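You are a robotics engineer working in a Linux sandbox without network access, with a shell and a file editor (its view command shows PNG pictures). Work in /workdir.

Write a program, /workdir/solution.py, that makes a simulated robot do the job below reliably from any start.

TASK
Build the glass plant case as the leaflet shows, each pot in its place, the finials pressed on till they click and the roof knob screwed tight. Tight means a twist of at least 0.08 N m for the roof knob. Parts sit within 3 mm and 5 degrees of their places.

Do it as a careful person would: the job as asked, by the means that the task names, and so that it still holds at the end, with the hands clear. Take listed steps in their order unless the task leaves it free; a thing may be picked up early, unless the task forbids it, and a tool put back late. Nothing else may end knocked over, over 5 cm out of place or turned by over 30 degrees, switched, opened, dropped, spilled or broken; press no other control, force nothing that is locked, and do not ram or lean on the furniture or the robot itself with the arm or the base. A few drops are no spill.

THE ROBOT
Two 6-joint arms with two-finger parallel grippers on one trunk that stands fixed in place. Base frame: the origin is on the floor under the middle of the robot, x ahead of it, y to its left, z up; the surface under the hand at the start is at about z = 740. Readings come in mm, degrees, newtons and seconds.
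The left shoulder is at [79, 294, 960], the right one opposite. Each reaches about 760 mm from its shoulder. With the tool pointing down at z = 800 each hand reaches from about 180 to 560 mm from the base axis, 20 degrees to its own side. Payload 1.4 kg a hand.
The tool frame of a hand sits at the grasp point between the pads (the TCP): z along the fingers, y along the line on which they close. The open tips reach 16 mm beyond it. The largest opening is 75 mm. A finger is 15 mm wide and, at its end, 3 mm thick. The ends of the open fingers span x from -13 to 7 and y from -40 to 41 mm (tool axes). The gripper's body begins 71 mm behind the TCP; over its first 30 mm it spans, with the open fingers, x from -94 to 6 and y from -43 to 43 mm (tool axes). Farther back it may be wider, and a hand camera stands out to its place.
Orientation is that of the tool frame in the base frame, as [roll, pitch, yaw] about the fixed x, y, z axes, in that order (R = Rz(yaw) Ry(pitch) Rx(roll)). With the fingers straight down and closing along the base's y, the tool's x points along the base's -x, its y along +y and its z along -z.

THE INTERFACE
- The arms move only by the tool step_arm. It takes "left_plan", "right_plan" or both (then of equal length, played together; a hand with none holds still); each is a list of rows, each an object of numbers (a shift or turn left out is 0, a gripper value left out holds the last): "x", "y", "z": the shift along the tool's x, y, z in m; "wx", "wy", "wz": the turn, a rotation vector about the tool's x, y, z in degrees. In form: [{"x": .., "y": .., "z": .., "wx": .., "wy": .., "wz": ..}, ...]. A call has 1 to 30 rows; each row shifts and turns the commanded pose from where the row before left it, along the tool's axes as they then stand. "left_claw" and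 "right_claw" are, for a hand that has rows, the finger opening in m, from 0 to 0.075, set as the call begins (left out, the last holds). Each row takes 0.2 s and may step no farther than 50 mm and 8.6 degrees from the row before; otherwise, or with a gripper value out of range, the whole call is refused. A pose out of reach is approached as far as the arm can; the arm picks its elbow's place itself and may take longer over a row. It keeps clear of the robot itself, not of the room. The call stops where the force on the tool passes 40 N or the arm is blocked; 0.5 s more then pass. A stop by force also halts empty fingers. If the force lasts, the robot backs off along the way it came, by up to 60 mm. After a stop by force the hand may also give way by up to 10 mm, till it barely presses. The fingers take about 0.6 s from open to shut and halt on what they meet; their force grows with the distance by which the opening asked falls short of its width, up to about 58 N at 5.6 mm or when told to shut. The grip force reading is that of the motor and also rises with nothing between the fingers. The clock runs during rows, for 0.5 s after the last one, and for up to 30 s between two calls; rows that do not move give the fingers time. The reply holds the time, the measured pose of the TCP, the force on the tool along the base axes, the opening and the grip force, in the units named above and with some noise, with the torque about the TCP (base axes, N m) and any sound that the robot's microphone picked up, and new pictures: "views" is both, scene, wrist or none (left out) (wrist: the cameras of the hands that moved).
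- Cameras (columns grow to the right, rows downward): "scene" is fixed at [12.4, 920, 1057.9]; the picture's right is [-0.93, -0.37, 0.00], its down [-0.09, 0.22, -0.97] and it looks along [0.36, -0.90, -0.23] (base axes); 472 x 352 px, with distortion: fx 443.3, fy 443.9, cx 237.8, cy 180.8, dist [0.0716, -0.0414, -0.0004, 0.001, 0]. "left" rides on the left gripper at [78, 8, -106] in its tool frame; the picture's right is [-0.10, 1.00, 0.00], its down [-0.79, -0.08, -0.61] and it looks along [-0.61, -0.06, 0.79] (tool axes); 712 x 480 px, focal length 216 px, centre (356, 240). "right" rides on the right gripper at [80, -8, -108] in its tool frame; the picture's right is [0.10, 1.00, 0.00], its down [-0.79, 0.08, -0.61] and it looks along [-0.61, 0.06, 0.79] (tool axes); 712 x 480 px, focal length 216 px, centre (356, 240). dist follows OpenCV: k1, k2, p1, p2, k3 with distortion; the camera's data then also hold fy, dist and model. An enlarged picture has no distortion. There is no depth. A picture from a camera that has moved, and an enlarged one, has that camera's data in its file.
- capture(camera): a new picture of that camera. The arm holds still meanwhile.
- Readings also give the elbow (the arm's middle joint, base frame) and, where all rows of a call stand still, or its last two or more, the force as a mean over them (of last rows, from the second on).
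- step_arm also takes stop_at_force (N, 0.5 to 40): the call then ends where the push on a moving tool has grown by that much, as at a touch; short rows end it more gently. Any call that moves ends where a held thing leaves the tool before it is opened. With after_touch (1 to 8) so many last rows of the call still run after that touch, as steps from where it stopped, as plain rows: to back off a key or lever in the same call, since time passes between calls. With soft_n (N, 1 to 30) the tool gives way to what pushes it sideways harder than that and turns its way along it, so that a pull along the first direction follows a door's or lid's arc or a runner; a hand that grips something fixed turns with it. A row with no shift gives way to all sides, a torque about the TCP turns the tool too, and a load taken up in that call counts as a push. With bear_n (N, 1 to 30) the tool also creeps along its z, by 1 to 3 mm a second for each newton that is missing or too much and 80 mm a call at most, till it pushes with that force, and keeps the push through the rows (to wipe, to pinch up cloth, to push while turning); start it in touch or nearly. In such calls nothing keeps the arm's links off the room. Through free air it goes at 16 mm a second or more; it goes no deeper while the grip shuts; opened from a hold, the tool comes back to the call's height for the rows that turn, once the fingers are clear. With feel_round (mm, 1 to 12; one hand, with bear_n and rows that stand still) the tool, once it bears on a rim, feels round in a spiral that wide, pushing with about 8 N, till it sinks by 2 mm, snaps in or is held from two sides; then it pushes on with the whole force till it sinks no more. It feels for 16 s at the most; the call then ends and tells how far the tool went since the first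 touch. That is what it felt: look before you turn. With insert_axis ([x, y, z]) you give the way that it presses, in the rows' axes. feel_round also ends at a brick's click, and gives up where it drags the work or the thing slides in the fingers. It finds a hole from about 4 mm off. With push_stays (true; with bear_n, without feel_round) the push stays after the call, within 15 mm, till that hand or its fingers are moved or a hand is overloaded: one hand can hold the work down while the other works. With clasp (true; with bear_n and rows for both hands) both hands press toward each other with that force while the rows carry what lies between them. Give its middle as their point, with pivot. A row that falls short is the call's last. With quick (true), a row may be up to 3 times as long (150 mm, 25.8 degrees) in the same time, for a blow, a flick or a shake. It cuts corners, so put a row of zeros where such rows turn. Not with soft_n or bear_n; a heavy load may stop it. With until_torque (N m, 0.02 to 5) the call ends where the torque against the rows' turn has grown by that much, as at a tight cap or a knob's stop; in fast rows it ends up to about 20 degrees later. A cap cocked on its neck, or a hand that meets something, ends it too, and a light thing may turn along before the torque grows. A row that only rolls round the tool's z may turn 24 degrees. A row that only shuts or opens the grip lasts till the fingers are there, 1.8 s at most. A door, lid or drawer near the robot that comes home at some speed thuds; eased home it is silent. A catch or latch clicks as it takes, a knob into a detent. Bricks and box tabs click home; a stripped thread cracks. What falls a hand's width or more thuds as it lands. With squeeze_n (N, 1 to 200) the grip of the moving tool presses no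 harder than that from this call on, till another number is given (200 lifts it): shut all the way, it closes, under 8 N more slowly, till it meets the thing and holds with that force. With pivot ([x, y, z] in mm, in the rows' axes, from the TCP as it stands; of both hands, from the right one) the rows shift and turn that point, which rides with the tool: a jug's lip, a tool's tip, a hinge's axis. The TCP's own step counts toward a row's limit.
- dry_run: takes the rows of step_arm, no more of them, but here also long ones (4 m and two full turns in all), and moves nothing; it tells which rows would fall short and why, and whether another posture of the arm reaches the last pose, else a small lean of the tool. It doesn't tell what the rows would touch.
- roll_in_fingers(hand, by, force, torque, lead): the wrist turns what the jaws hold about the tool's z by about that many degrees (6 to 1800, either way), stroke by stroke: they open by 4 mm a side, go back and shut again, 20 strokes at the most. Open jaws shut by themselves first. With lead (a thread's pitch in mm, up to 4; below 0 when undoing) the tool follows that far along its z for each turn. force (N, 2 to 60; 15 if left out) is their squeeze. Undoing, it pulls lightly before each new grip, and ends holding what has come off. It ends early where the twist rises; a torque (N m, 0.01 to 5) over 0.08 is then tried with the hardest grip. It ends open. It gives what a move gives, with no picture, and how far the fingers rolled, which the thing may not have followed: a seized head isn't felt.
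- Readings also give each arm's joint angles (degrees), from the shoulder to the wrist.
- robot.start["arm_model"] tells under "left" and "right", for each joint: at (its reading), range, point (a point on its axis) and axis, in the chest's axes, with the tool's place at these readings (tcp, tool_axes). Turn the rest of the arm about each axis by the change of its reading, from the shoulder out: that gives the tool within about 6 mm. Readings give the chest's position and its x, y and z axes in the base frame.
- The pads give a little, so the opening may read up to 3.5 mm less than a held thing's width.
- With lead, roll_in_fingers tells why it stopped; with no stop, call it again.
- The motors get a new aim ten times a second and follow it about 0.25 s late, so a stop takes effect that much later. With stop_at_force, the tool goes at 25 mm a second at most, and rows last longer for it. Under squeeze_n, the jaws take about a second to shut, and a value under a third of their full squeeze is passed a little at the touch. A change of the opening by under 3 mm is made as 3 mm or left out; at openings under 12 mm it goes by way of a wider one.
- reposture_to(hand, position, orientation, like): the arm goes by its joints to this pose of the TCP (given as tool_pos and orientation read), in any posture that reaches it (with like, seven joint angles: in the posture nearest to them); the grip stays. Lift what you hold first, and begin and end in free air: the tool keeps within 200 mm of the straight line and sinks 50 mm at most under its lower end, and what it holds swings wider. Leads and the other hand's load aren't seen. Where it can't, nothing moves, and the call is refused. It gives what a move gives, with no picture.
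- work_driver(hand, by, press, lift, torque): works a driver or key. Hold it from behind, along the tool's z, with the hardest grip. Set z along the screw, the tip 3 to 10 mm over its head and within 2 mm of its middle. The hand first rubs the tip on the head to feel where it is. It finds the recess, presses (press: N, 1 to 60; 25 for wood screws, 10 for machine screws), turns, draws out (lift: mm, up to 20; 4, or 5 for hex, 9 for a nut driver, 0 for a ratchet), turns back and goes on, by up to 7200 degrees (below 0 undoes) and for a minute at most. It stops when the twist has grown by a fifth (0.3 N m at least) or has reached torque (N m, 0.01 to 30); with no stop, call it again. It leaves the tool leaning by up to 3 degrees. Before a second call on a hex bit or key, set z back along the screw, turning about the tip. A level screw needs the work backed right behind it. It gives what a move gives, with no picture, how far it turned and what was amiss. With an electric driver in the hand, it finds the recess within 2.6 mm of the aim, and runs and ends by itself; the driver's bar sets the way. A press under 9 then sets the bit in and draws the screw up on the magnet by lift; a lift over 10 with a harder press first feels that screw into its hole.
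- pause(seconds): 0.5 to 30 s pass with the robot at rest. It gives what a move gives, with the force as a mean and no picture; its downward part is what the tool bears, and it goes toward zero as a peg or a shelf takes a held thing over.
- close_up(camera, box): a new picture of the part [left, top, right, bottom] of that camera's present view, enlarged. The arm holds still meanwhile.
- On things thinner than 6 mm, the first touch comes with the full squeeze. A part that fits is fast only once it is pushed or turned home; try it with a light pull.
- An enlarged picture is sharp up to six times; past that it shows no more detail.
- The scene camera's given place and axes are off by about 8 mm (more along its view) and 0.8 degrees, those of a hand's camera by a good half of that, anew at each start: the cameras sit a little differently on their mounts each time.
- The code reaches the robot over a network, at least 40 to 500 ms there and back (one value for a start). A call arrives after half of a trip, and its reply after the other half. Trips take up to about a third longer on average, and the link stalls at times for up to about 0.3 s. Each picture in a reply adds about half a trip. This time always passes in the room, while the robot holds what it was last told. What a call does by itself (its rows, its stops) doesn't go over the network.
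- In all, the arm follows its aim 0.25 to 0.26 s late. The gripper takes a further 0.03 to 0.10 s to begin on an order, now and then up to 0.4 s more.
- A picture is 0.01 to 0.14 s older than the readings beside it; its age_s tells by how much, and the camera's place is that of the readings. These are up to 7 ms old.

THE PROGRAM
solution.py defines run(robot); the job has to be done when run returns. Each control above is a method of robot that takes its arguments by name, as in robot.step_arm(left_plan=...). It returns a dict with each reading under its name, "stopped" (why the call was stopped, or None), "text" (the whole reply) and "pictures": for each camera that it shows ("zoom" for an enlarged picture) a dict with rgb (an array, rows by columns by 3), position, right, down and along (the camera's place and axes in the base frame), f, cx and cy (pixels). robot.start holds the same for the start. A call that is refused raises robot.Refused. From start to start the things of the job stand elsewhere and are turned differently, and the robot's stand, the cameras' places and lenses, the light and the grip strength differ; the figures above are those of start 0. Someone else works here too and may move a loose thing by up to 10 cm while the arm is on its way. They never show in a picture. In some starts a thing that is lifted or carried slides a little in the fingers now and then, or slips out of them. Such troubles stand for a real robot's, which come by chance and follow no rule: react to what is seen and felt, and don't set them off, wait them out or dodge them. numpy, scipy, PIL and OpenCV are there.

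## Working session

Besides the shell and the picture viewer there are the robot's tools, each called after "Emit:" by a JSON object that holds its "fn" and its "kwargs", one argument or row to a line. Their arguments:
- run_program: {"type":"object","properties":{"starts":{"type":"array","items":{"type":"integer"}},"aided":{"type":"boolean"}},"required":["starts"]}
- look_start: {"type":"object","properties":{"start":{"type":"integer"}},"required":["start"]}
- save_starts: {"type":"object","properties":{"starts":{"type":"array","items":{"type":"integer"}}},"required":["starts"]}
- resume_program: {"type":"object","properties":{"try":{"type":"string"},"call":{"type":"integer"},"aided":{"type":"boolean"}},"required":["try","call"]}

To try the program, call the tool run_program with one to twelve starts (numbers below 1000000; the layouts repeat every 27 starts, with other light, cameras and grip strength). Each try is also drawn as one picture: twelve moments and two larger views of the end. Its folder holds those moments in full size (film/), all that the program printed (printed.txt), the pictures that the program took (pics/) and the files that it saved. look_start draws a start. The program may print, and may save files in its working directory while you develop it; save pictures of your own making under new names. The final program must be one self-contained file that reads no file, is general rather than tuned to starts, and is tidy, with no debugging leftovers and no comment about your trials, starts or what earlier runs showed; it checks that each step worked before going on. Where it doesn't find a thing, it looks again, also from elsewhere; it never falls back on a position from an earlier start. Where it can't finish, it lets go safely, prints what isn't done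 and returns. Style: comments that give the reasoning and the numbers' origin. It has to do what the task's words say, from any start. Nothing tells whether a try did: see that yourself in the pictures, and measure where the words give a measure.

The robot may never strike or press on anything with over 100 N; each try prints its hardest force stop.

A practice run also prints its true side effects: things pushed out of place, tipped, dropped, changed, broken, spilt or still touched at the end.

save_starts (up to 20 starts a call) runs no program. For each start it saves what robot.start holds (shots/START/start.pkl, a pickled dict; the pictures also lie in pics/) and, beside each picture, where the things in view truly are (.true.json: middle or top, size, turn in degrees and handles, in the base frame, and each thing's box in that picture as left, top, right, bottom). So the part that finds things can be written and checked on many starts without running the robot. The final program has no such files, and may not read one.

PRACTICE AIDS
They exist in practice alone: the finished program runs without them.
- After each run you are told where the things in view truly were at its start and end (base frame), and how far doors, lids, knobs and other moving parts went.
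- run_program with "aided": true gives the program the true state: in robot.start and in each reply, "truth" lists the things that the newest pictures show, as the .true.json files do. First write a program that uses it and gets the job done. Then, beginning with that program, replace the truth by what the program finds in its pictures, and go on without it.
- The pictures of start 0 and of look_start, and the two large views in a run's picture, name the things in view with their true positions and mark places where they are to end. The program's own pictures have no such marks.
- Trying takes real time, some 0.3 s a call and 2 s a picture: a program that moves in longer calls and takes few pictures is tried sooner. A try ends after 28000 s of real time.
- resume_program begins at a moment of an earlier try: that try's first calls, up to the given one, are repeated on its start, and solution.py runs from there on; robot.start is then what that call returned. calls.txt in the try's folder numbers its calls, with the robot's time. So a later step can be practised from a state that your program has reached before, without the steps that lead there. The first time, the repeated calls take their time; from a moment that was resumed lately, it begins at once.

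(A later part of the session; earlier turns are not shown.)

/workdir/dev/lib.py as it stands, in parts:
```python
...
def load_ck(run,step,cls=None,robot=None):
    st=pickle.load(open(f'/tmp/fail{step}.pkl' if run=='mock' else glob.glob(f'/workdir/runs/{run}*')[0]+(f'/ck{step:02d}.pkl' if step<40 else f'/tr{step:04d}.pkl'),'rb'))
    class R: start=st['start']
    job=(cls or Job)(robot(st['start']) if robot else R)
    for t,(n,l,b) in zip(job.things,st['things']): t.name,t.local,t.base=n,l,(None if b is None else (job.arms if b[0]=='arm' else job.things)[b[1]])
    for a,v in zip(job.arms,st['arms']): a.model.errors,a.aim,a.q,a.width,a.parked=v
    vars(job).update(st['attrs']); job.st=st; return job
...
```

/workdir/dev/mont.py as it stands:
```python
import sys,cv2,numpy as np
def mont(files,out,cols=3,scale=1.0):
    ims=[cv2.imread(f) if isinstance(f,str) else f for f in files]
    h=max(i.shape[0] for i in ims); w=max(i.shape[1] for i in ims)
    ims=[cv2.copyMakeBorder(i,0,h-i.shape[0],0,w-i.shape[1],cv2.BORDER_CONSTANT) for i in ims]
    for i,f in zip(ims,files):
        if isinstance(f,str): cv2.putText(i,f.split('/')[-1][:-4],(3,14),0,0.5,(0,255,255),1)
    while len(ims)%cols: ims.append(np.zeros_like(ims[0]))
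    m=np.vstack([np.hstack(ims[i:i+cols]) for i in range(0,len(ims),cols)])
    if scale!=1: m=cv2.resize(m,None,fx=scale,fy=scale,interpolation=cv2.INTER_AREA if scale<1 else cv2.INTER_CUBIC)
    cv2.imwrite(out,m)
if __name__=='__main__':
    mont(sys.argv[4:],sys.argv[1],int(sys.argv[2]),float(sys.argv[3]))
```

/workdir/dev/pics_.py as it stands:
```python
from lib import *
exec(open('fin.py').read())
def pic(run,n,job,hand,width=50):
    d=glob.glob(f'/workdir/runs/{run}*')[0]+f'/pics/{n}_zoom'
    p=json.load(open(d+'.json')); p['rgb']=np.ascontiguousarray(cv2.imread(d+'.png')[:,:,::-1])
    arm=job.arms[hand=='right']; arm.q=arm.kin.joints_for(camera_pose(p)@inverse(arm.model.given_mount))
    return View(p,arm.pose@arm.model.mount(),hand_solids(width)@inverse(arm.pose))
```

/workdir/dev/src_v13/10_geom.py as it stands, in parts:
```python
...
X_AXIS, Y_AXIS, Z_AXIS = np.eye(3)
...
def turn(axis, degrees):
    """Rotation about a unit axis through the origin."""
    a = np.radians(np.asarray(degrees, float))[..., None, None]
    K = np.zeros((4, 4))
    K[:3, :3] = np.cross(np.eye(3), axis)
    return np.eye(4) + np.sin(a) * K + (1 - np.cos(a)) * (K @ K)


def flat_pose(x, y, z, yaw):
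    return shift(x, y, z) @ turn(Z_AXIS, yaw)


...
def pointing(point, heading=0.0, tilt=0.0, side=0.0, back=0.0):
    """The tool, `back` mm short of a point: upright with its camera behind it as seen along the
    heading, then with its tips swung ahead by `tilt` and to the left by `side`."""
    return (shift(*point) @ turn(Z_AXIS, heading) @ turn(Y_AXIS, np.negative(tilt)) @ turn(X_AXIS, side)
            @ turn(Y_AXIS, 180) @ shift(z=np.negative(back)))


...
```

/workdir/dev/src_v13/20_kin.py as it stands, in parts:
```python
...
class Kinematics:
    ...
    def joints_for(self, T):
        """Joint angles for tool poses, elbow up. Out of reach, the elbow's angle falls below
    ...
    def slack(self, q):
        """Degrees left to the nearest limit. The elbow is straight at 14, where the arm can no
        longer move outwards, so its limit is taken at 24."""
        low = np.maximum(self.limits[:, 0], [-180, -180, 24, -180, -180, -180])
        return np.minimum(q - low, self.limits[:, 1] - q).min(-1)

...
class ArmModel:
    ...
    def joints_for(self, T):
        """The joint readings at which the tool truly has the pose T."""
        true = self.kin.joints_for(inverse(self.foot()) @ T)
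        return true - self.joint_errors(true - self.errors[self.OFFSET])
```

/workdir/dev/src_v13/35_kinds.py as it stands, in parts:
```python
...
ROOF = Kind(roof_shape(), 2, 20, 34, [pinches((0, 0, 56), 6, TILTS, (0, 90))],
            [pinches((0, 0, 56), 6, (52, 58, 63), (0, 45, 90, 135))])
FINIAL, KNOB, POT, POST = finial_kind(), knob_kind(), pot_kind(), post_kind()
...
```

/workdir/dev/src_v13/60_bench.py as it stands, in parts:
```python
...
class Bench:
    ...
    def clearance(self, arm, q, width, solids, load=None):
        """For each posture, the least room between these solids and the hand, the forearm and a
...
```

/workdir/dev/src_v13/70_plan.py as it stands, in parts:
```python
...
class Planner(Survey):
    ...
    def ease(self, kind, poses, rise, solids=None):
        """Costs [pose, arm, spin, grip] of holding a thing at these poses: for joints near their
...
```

```bash
cd /workdir/dev && python3 mont.py /tmp/m.png 4 0.55 $(ls ../runs/073_start171/pics/*.png | sort -V | awk '{a[NR]=$0} END{for(i=NR-31;i<=NR-20;i++) print a[i]}') && ls ../runs/073_start171/pics/*.png | sort -V | tail -34 | xargs -n1 basename | cut -c1-3 | tr '\n' ' '; sed -n '/^def plinth_shape/,/^def post_shape/p' src/30_parts.py; cat src/42_search.py
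```

```text
232 234 236 239 241 244 246 249 251 253 255 257 259 261 264 266 268 271 273 276 278 280 282 284 286 288 290 294 296 298 300 302 306 308 def plinth_shape():
    edges = slab_edges(98, 73, 0, 24) + [rectangle(71.2, 46.1, 24), rectangle(71.2, 46.1, 6, 7)]
    edges += [rectangle(6.26, 6.26, 24, 2.5, x, y) for x, y in SOCKETS]
    return Shape(edges, walls(98, 73, 71.2, 46.1, 0, 24) + [block(98, 73, 0, 6)])


def grid_shape():
    edges = [rectangle(69.5, 44.5, 14), rectangle(69.5, 44.5, 11, 10), rectangle(2.8, 16, 36, 3),
             uprights(2.8, 16, 14, 36)] + [circle(17, 14, 24, x, y) for x, y in GRID_HOLES]
    return Shape(edges, [block(69.5, 44.5, 11, 14), block(2.8, 16, 14, 36)])


def pot_shape():
    """The plant's leaves spread as wide as the rim and hide the inside."""
    body = [cone(14, 0, 17.4, 28.9), cone(19, 28.9, 19, 38.5)]
    return Shape([circle(19, 38.5, 40), circle(16.8, 38.5, 30)], body + [cone(15, 38, 15, 66)],
                 Turned([(0, 0), (12.4, 0), (14, 1.6), (17.4, 28.9), (19, 28.9), (19, 38.5)], 1.6),
                 opaque=body + [cone(17, 44, 14, 56)])


def post_shape():


def plan_edges(shape, stance):
    """Sparse edges for the coarse search: what shows from above, at a few heights only."""
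    edges = moved_edges(stance, shape.edges_from(place_of(inverse(stance), (0, 0, 600))))
    edges[:, 2] = 6 * np.round(edges[:, 2] / 6)
    return thinned(edges[np.isin(edges[:, 2], thinned(np.sort(edges[:, 2]), 9))], 70)


def shares(rgb):
    return rgb / rgb.sum(-1, keepdims=True)


def outline_colours(shape, T, view, *depths):
    """The colours so many mm inside the outline of a turned shape; grey if none of that shows."""
    eye = place_of(inverse(T), view.eye)
    edges = shape.turned.outline(eye)
    inwards = unit(np.cross(edges[:, 3:], edges[:, :3] - eye))
    inwards *= np.sign((inwards * (shape.middle - edges[:, :3])).sum(1, keepdims=True))
    rgb = view.colours(apply(T, np.vstack([edges[:, :3] + depth * inwards for depth in depths])))[1]
    return rgb if len(rgb) else np.ones((1, 3))


def brassiness(shape, T, view):
    """Up to 1 for what looks like a brass part. Wood has nearly the same colour, but it is matt,
    and its colour goes on outside the outline."""
    hue = norm(np.median(shares(outline_colours(shape, T, view, 2)), 0) - BRASS)
    dark, light = np.percentile(outline_colours(shape, T, view, 1.5, 3, 4.5, 6).sum(1), (10, 90))
    around = np.mean(norm(shares(outline_colours(shape, T, view, -4)) - BRASS, axis=1) < 0.08)
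    return np.clip([1.5 - 5 * hue, 0.4 + np.log(light / dark), 1.3 - around], 0.3, 1).prod()


class Search:
    """Maps of a part of the table, made from some views, in which things are looked for."""

    CELL = 4.0

    def __init__(self, views, slack=5.0, middle=(470, 40), half=(370, 680)):
        self.views, self.slack = views, slack
        steps = [np.arange(m - h, m + h, self.CELL) for m, h in zip(middle, half)]
        self.cells = np.stack(np.meshgrid(*steps, [TABLE], indexing="ij"), -1)[:, :, 0]
        self.size = self.cells.shape[:2]
        self.shown = {}  # for each height and view, which cells it shows

    def edge_map(self, z, heading, slope):
        """For each cell, how near to it the views show an edge of this height and direction."""
        total = np.full(np.prod(self.size), 0.02, np.float32)  # an unseen cell counts a little
        weight = np.full(len(total), 0.1, np.float32)
        cells = self.cells.reshape(-1, 3) + (0, 0, z)
        if z not in self.shown:
            self.shown[z] = [view.shows(cells) for view in self.views]
        for view, shown in zip(self.views, map(np.flatnonzero, self.shown[z])):
            points = apply(inverse(view.pose), cells[shown]).astype(np.float32)
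            allowed = np.maximum(self.slack * view.f / norm(points, axis=1), 1.8)
            along = (turn(Z_AXIS, heading) @ turn(Y_AXIS, -slope))[:3, 0] @ view.pose[:3, :3]
            across = along[:2] * points[:, 2:] - points[:, :2] * along[2]
            total[shown] += np.maximum(1 - (view.edge_distance(view.pixels(points), across) / allowed) ** 2, 0)
            weight[shown] += 1
        return (total / weight).reshape(self.size)

    def places(self, edges, yaws, count, liking=1.0):
        """The best few distinct poses on the table for a set of edges."""
        peaks, step, edge_map = [], 180 / DIRECTIONS, functools.cache(self.edge_map)
        for yaw in yaws:
            score = np.zeros(self.size, np.float32)
            for x, y, z, *along in moved_edges(turn(Z_AXIS, yaw), edges):
                dx, dy, dz = np.multiply(along, -1 if along[2] < 0 else 1)
                slope = 30 * round(np.degrees(np.arcsin(min(dz, 1))) / 30)
                heading = step * round(np.degrees(np.arctan2(dy, dx)) / step)
                heading = 0 if slope == 90 else heading % (360 if slope else 180)
                (i0, i1), (j0, j1) = ((max(k, 0), n + min(k, 0)) for k, n in
                                      zip((round(x / self.CELL), round(y / self.CELL)), self.size))
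                if i0 < i1 and j0 < j1:
                    rows, columns = (slice(n - b, n - a) for n, a, b in zip(self.size, (i0, j0), (i1, j1)))
                    score[rows, columns] += edge_map(round(z), heading, slope)[i0:i1, j0:j1]
            score *= liking
            score[score < cv2.dilate(score, np.ones((7, 7)))] = 0
            for index in np.argpartition(-score, count, axis=None)[:count]:
                peaks.append((score.flat[index], *self.cells.reshape(-1, 3)[index, :2], yaw))
        chosen = []
        for score, x, y, yaw in sorted(peaks, reverse=True):
            turns = [abs(wrapped(yaw - c)) for a, b, c in chosen if np.hypot(x - a, y - b) < 16]
            if score > 0 and len(chosen) < count and len(turns) < 3 and min(turns, default=90) > 20:
                chosen.append((x, y, yaw))
        return [flat_pose(x, y, TABLE, yaw) for x, y, yaw in chosen]

    def colour_maps(self, z):
        """For each view, the colour of each cell at this height; NaN where it isn't shown."""
        maps = np.full((len(self.views), np.prod(self.size), 3), np.nan, np.float32)
        for colours, view in zip(maps, self.views):
            shown, found = view.colours(self.cells.reshape(-1, 3) + (0, 0, z))
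            colours[shown] = shares(found)
        return maps.reshape(-1, *self.size, 3)

    def brass(self, z):
        """How much yellower than its surroundings each cell is at this height."""
        maps = self.colour_maps(z)
        yellow = np.minimum(maps[..., 0], 1.25 * maps[..., 1]) - maps[..., 2]
        mean = np.nansum(yellow, 0) / np.maximum(np.isfinite(yellow).sum(0), 1)
        mean = mean.astype(np.float32)
        # Opening with a square wider than a finial or the knob leaves only their surroundings.
        around = cv2.morphologyEx(mean, cv2.MORPH_OPEN, np.ones((11, 11)))
        return cv2.GaussianBlur(mean - around, (0, 0), 1.0)

    def mat(self):
        """The corners of the work mat, anticlockwise. Its colour is the commonest on the table."""
        maps = self.colour_maps(0)
        middle = (np.abs(self.cells[..., :2] - (480, 50)) < (170, 350)).all(-1)
        plain = np.zeros(self.size, np.uint8)
        for colours in maps:
            if np.isfinite(colours[middle]).sum() > 6000:
                plain |= norm(colours - np.nanmedian(colours[middle], 0), axis=-1) < 0.03
        _, labels, stats, _ = cv2.connectedComponentsWithStats(cv2.erode(plain, np.ones((3, 3))))
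        largest = 1 + stats[1:, cv2.CC_STAT_AREA].argmax()
        return cv2.convexHull(self.cells[labels == largest][:, :2].astype(np.float32))[:, 0].astype(float)
```

View /tmp/m.png

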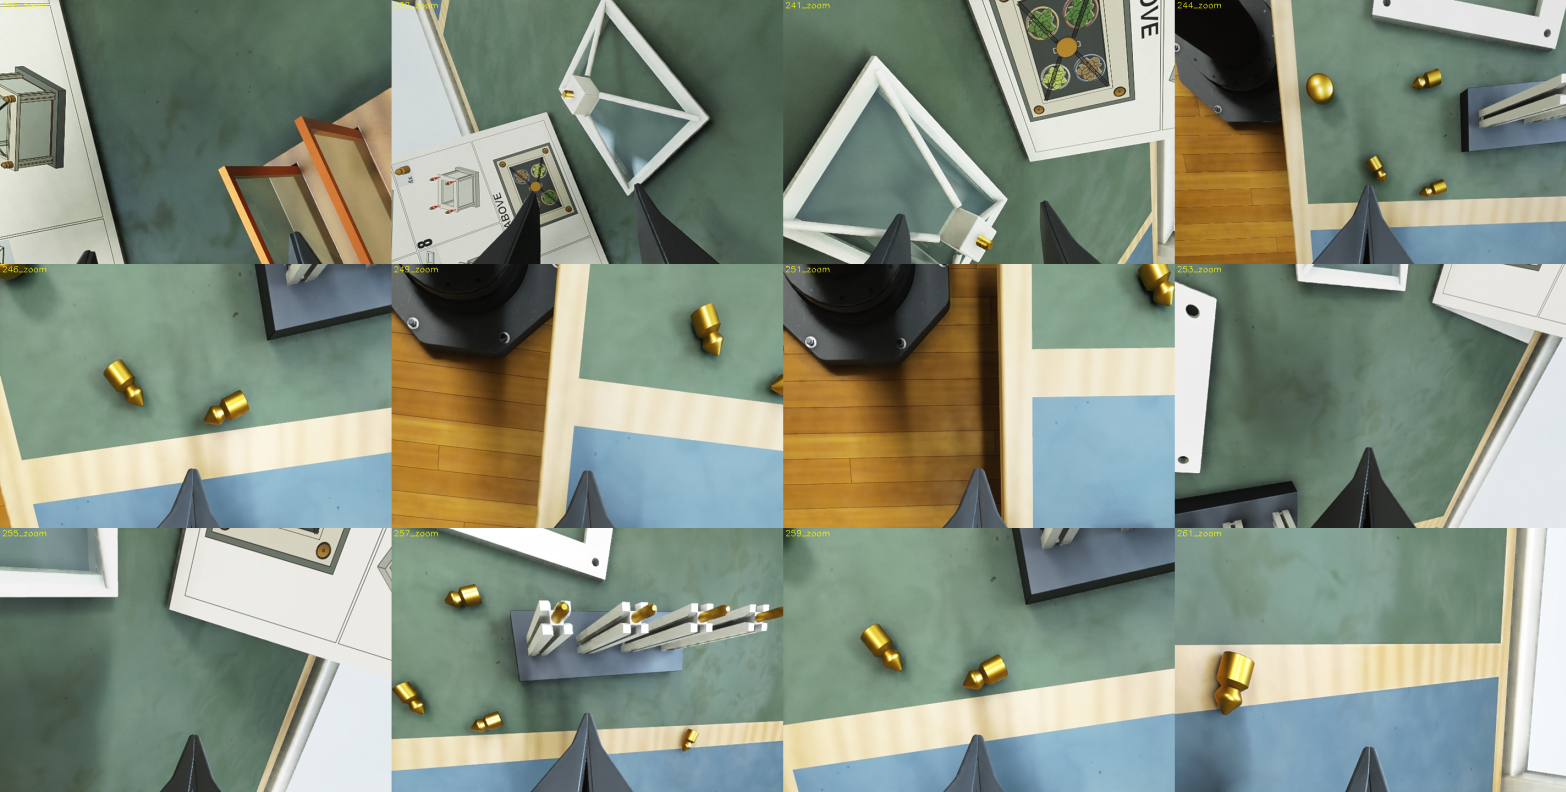

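```bash
cd /workdir/dev && ls ../runs/073_start171/pics/*.png | sort -V | xargs -n1 basename | cut -c1-3 | awk '$1>180 && $1<240' | tr '\n' ' '; sed -n '170,215p' ../runs/073_start171/calls.txt | tr '\n' ';'; python3 mont.py /tmp/m2.png 4 0.55 $(ls ../runs/073_start171/pics/*.png | sort -V | awk '{a[NR]=$0} END{for(i=NR-39;i<=NR-32;i++) print a[i]}')
```

```text
182 185 187 189 191 193 196 198 200 202 204 206 209 211 213 215 217 219 221 224 226 228 230 232 234 236 239 170 330.1 s step_arm;171 330.3 s close_up;172 333.6 s step_arm;173 333.9 s close_up;174 337.0 s step_arm;175 337.3 s close_up;176 340.2 s step_arm;177 340.4 s close_up;178 342.4 s step_arm;179 342.6 s close_up;180 345.2 s step_arm;181 345.4 s close_up;182 348.7 s step_arm;183 349.0 s close_up;184 352.3 s step_arm;185 352.5 s close_up;186 354.7 s step_arm;187 354.9 s close_up;188 357.0 s step_arm;189 357.2 s close_up;190 359.9 s step_arm;191 360.1 s close_up;192 363.4 s step_arm;193 363.6 s close_up;194 366.2 s step_arm;195 366.4 s close_up;196 368.7 s step_arm;197 368.9 s close_up;198 371.4 s step_arm;199 371.7 s close_up;200 375.0 s step_arm;201 375.2 s close_up;202 378.0 s step_arm;203 378.2 s close_up;204 381.2 s step_arm;205 381.4 s close_up;206 388.2 s step_arm;207 388.4 s close_up;208 394.6 s step_arm;209 397.2 s step_arm;210 397.4 s close_up;211 400.1 s step_arm;212 400.4 s close_up;213 402.7 s step_arm;214 402.9 s close_up;215 405.1 s step_arm;
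```

View /tmp/m2.png

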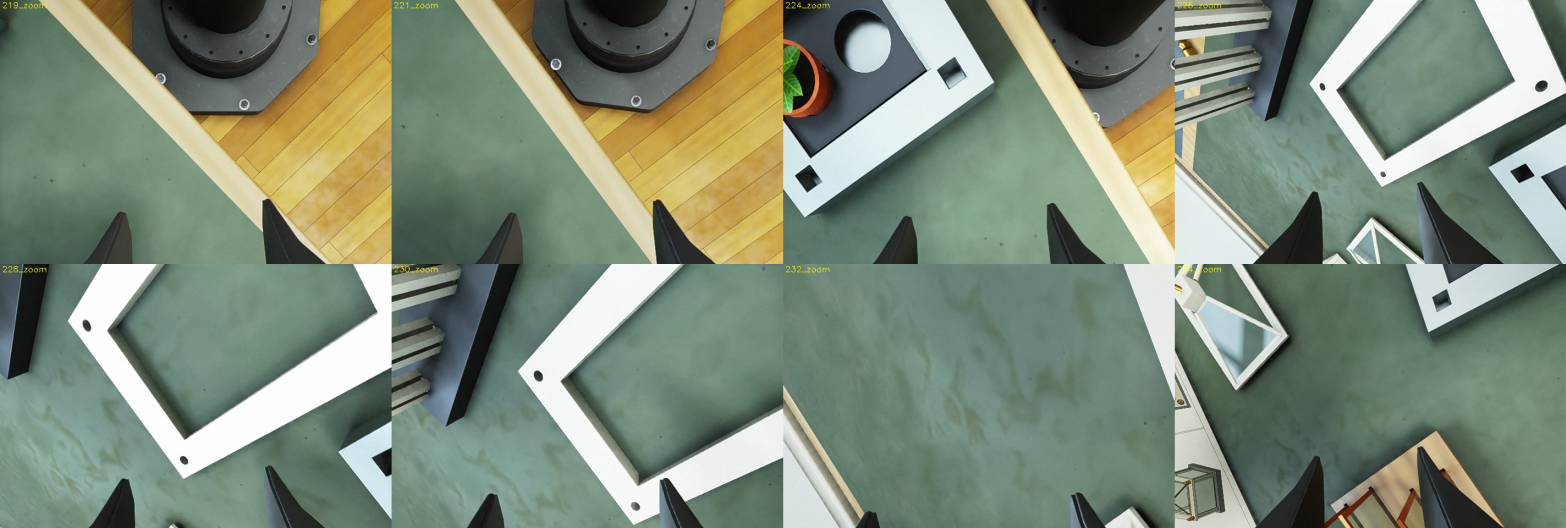

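```bash
cd /workdir/dev && ls ../runs/073_start171/pics/*.png | sort -V | xargs -n1 basename | cut -c1-3 | awk '$1>140 && $1<200' | tr '\n' ' '; sed -n '140,170p' ../runs/073_start171/calls.txt | tr '\n' ';'; python3 mont.py /tmp/m2.png 4 0.55 $(ls ../runs/073_start171/pics/*.png | sort -V | awk -F/ '{n=substr($NF,1,3)+0} n>=165 && n<=198' | tail -12)
```

```text
143 145 151 152 160 164 166 176 178 180 182 185 187 189 191 193 196 198 140 276.6 s step_arm;141 277.8 s step_arm;142 279.4 s step_arm;143 281.1 s step_arm;144 286.9 s step_arm;145 289.1 s step_arm;146 292.1 s step_arm;147 292.4 s close_up;148 293.9 s step_arm;149 294.2 s close_up;150 297.5 s step_arm;151 297.8 s close_up;152 299.7 s step_arm;153 299.9 s close_up;154 302.5 s step_arm;155 302.7 s close_up;156 306.0 s step_arm;157 306.2 s close_up;158 309.2 s step_arm;159 309.4 s close_up;160 314.5 s step_arm;161 314.7 s close_up;162 317.5 s step_arm;163 317.8 s close_up;164 320.6 s step_arm;165 320.8 s close_up;166 323.6 s step_arm;167 323.8 s close_up;168 326.8 s step_arm;169 327.0 s close_up;170 330.1 s step_arm;
```

View /tmp/m2.png

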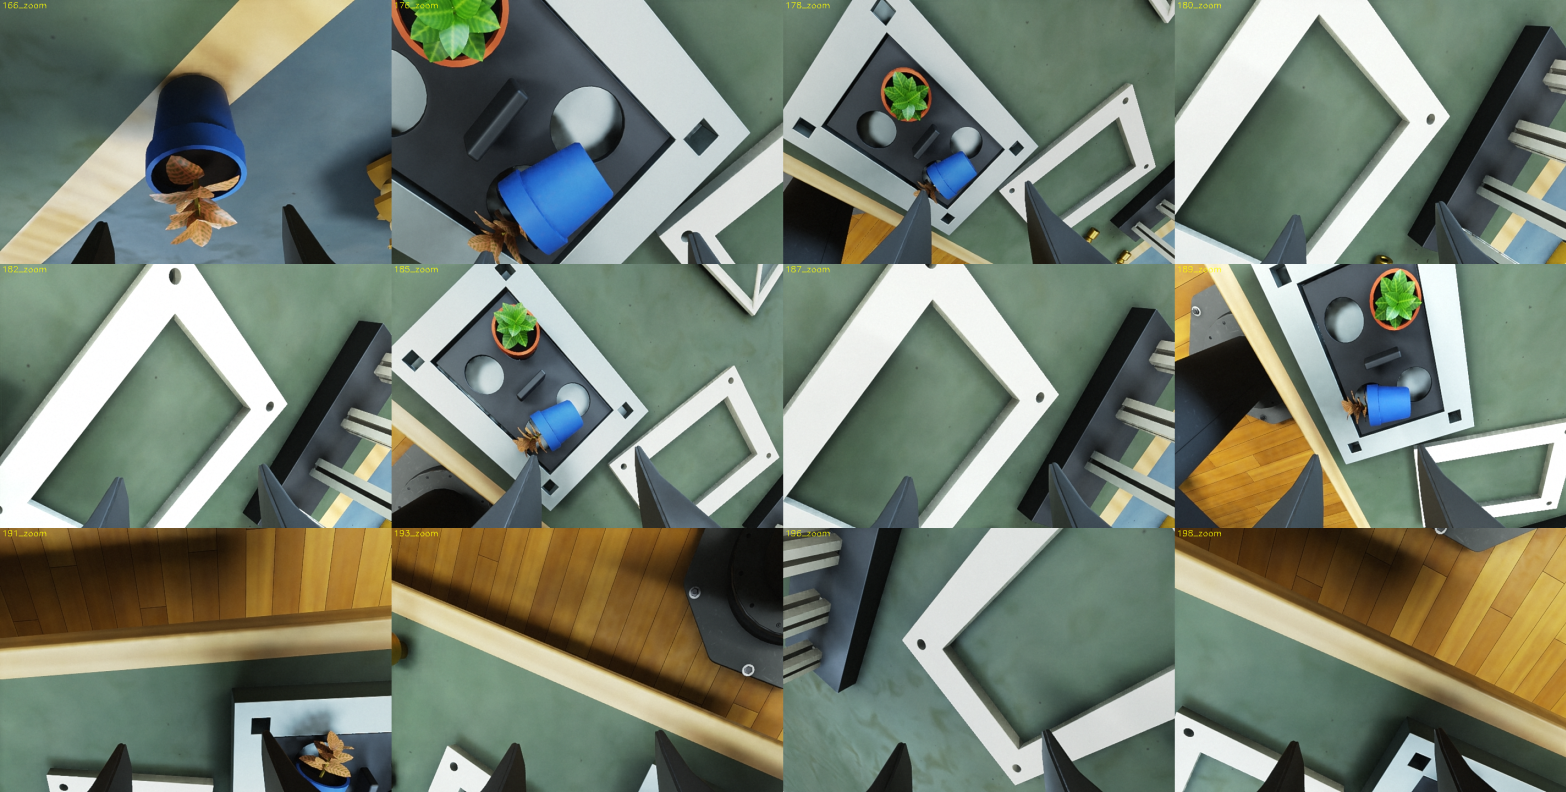

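```bash
cd /workdir/dev && sed -n '/^def frame_shape/,/^def turned_shape/p' src/30_parts.py; sed -n '/^def hand_spheres/,/^def /p' src/*.py | head -40; sed -n '/^def pointing/,/^def /p' src/*.py | head -14; cat > b_.py <<'E'
from pics_ import *
job=load_ck('074_start187',1); arm=job.arms[1]; b=arm.kin.base; print(b); F=np.array(job.FIXED)
def reach(kind,stance,rise,yaws):
    out=[]
    for yaw in yaws:
        best=0
        for r in range(640,800,5):
            T=flat_pose(b[0]+r*np.cos(.3),b[1]+r*np.sin(.3),740,17+yaw)@stance
            if np.isfinite(job.ease(kind,T,rise,F)).any(): best=r
        out.append(best)
    return out
print('finial',reach(FINIAL,FINIAL.stances[0],26,range(0,181,30)))
print('roof',reach(ROOF,np.eye(4),27,(0,45,90)))
print('knob',reach(KNOB,np.eye(4),26,(0,)))
for tilt in (52,58,62,66,70,75):
  for roll in (0,45,90,135,180):
    best=0;room=-99
    for r in range(640,800,5):
        T=pointing((b[0]+r*np.cos(.3),b[1]+r*np.sin(.3),746),17,tilt,back=15.5)@turn(Z_AXIS,roll); q=arm.joints_for(T)
        if arm.kin.slack(q)>1.5: best=r; room=job.clearance(arm,q,3,F)[0]
    print(tilt,roll,best,round(room),end=' | ')
  print()
E
python3 b_.py
```

```text
def frame_shape():
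    edges = slab_edges(92, 67, 0, 10) + [rectangle(67.9, 42.9, 10), rectangle(67.9, 42.9, 0, 8)]
    return Shape(edges + [circle(3.5, 10, 12, x, y) for x, y in SOCKETS],
                 walls(92, 67, 67.9, 42.9, 0, 10))


def roof_shape():
    edges = [rectangle(72, 47, 10, 7), rectangle(72, 47, 7, 12), rectangle(63, 38, 10),
             rectangle(10, 10, 62.5, 2), uprights(9.8, 9.8, 49, 62.5, 2), circle(2.05, 70.2, 16)]
    rim, hub = walls(72, 47, 63, 38, 7, 10), block(9.8, 9.8, 45, 62.5)
    ribs = [((60.4 * a, 38.2 * b, 14.5), (13 * a, 11.8 * b, 44.5)) for a, b in CORNERS]
    slopes = np.array([[38, 0, 56, -3120], [-38, 0, 56, -3120], [0, 38, 31, -1890], [0, -38, 31, -1890],
                       [0, 0, -1, 0], [0, 0, 1, -47], [1, 0, 0, -72], [-1, 0, 0, -72],
                       [0, 1, 0, -47], [0, -1, 0, -47]], float)
    glass = solid(slopes / norm(slopes[:, :3], axis=1, keepdims=True))
    return Shape(edges, [block(72, 47, 7, 10), glass, hub, block(3, 3, 62, 70)],
                 Turned([(2.8, 62.5), (2.8, 68.9), (2.05, 70.2), (0, 70.2)]),
                 rim + [bar(*rib, 1.4) for rib in ribs] + [hub], Rods([line(*rib) for rib in ribs], 2.25))


def turned_shape(profile):
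def hand_spheres(width, camera):
    """Rows (x, y, z, radius) that fill the fingers, the gripper's body, the wrist and the camera.
    They grow away from the fingertips, by what a turn of 2 degrees would move them."""
    rows, z = [], 14.0
    while z > -70:
        back, thick = (np.interp(-z, -FINGER[:, 0], FINGER[:, k]) for k in (1, 2))
        r = thick / 2
        for x in np.linspace(6.3 - r, back + r, int((6.3 - back) / max(1.5 * r, 3)) + 1):
            rows += [(x, s * (width / 2 + r), z, r) for s in (1, -1)]
        z -= max(1.4 * r, 3)
    rows += [(x, y, -86, 16) for x in np.linspace(-80, -8, 5) for y in np.linspace(-40, 40, 5)]
    rows += [(-88, y, -60, 12) for y in (-30, -10, 10, 30)]  # the fingers' heels
    rows += [(-44, 0, z, 36) for z in (-120, -150, -180)] + [(-85, 0, -135, 25)]
    rows += [(camera[0] + 6, camera[1], camera[2] - 8, 16)]
    rows = np.array(rows + [(x, camera[1], -125, 10) for x in (0, 18, 36, 54)])
    rows[:, 3] += 0.035 * np.hypot(rows[:, 0], rows[:, 2] - 10)
    return rows


def pinches(point, below, tilts, headings=(0,)):
def pointing(point, heading=0.0, tilt=0.0, side=0.0, back=0.0):
    """The tool, `back` mm short of a point: upright with its camera behind it as seen along the
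    heading, then with its tips swung ahead by `tilt` and to the left by `side`."""
    return (shift(*point) @ turn(Z_AXIS, heading) @ turn(Y_AXIS, np.negative(tilt)) @ turn(X_AXIS, side)
            @ turn(Y_AXIS, 180) @ shift(z=np.negative(back)))


# A convex solid is a list of planes (nx, ny, nz, d) with n . p + d < 0 inside. All solids have
# the same number of planes, padded by repeats, so that many can be tested at once.
PLANES = 10


def solid(planes):
[  60.  -300.1]
finial [710, 710, 705, 700, 695, 695, 695]
roof [735, 735, 735]
knob [710]
52 0 705 2 | 52 45 710 4 | 52 90 725 6 | 52 135 0 -99 | 52 180 0 -99 | 
58 0 720 -15 | 58 45 725 1 | 58 90 740 5 | 58 135 0 -99 | 58 180 0 -99 | 
62 0 730 -26 | 62 45 735 -9 | 62 90 745 1 | 62 135 0 -99 | 62 180 0 -99 | 
66 0 740 -36 | 66 45 745 -20 | 66 90 750 -7 | 66 135 0 -99 | 66 180 0 -99 | 
70 0 750 -47 | 70 45 750 -30 | 70 90 755 -14 | 70 135 0 -99 | 70 180 0 -99 | 
75 0 755 -60 | 75 45 755 -43 | 75 90 755 -24 | 75 135 0 -99 | 75 180 0 -99 | 
```

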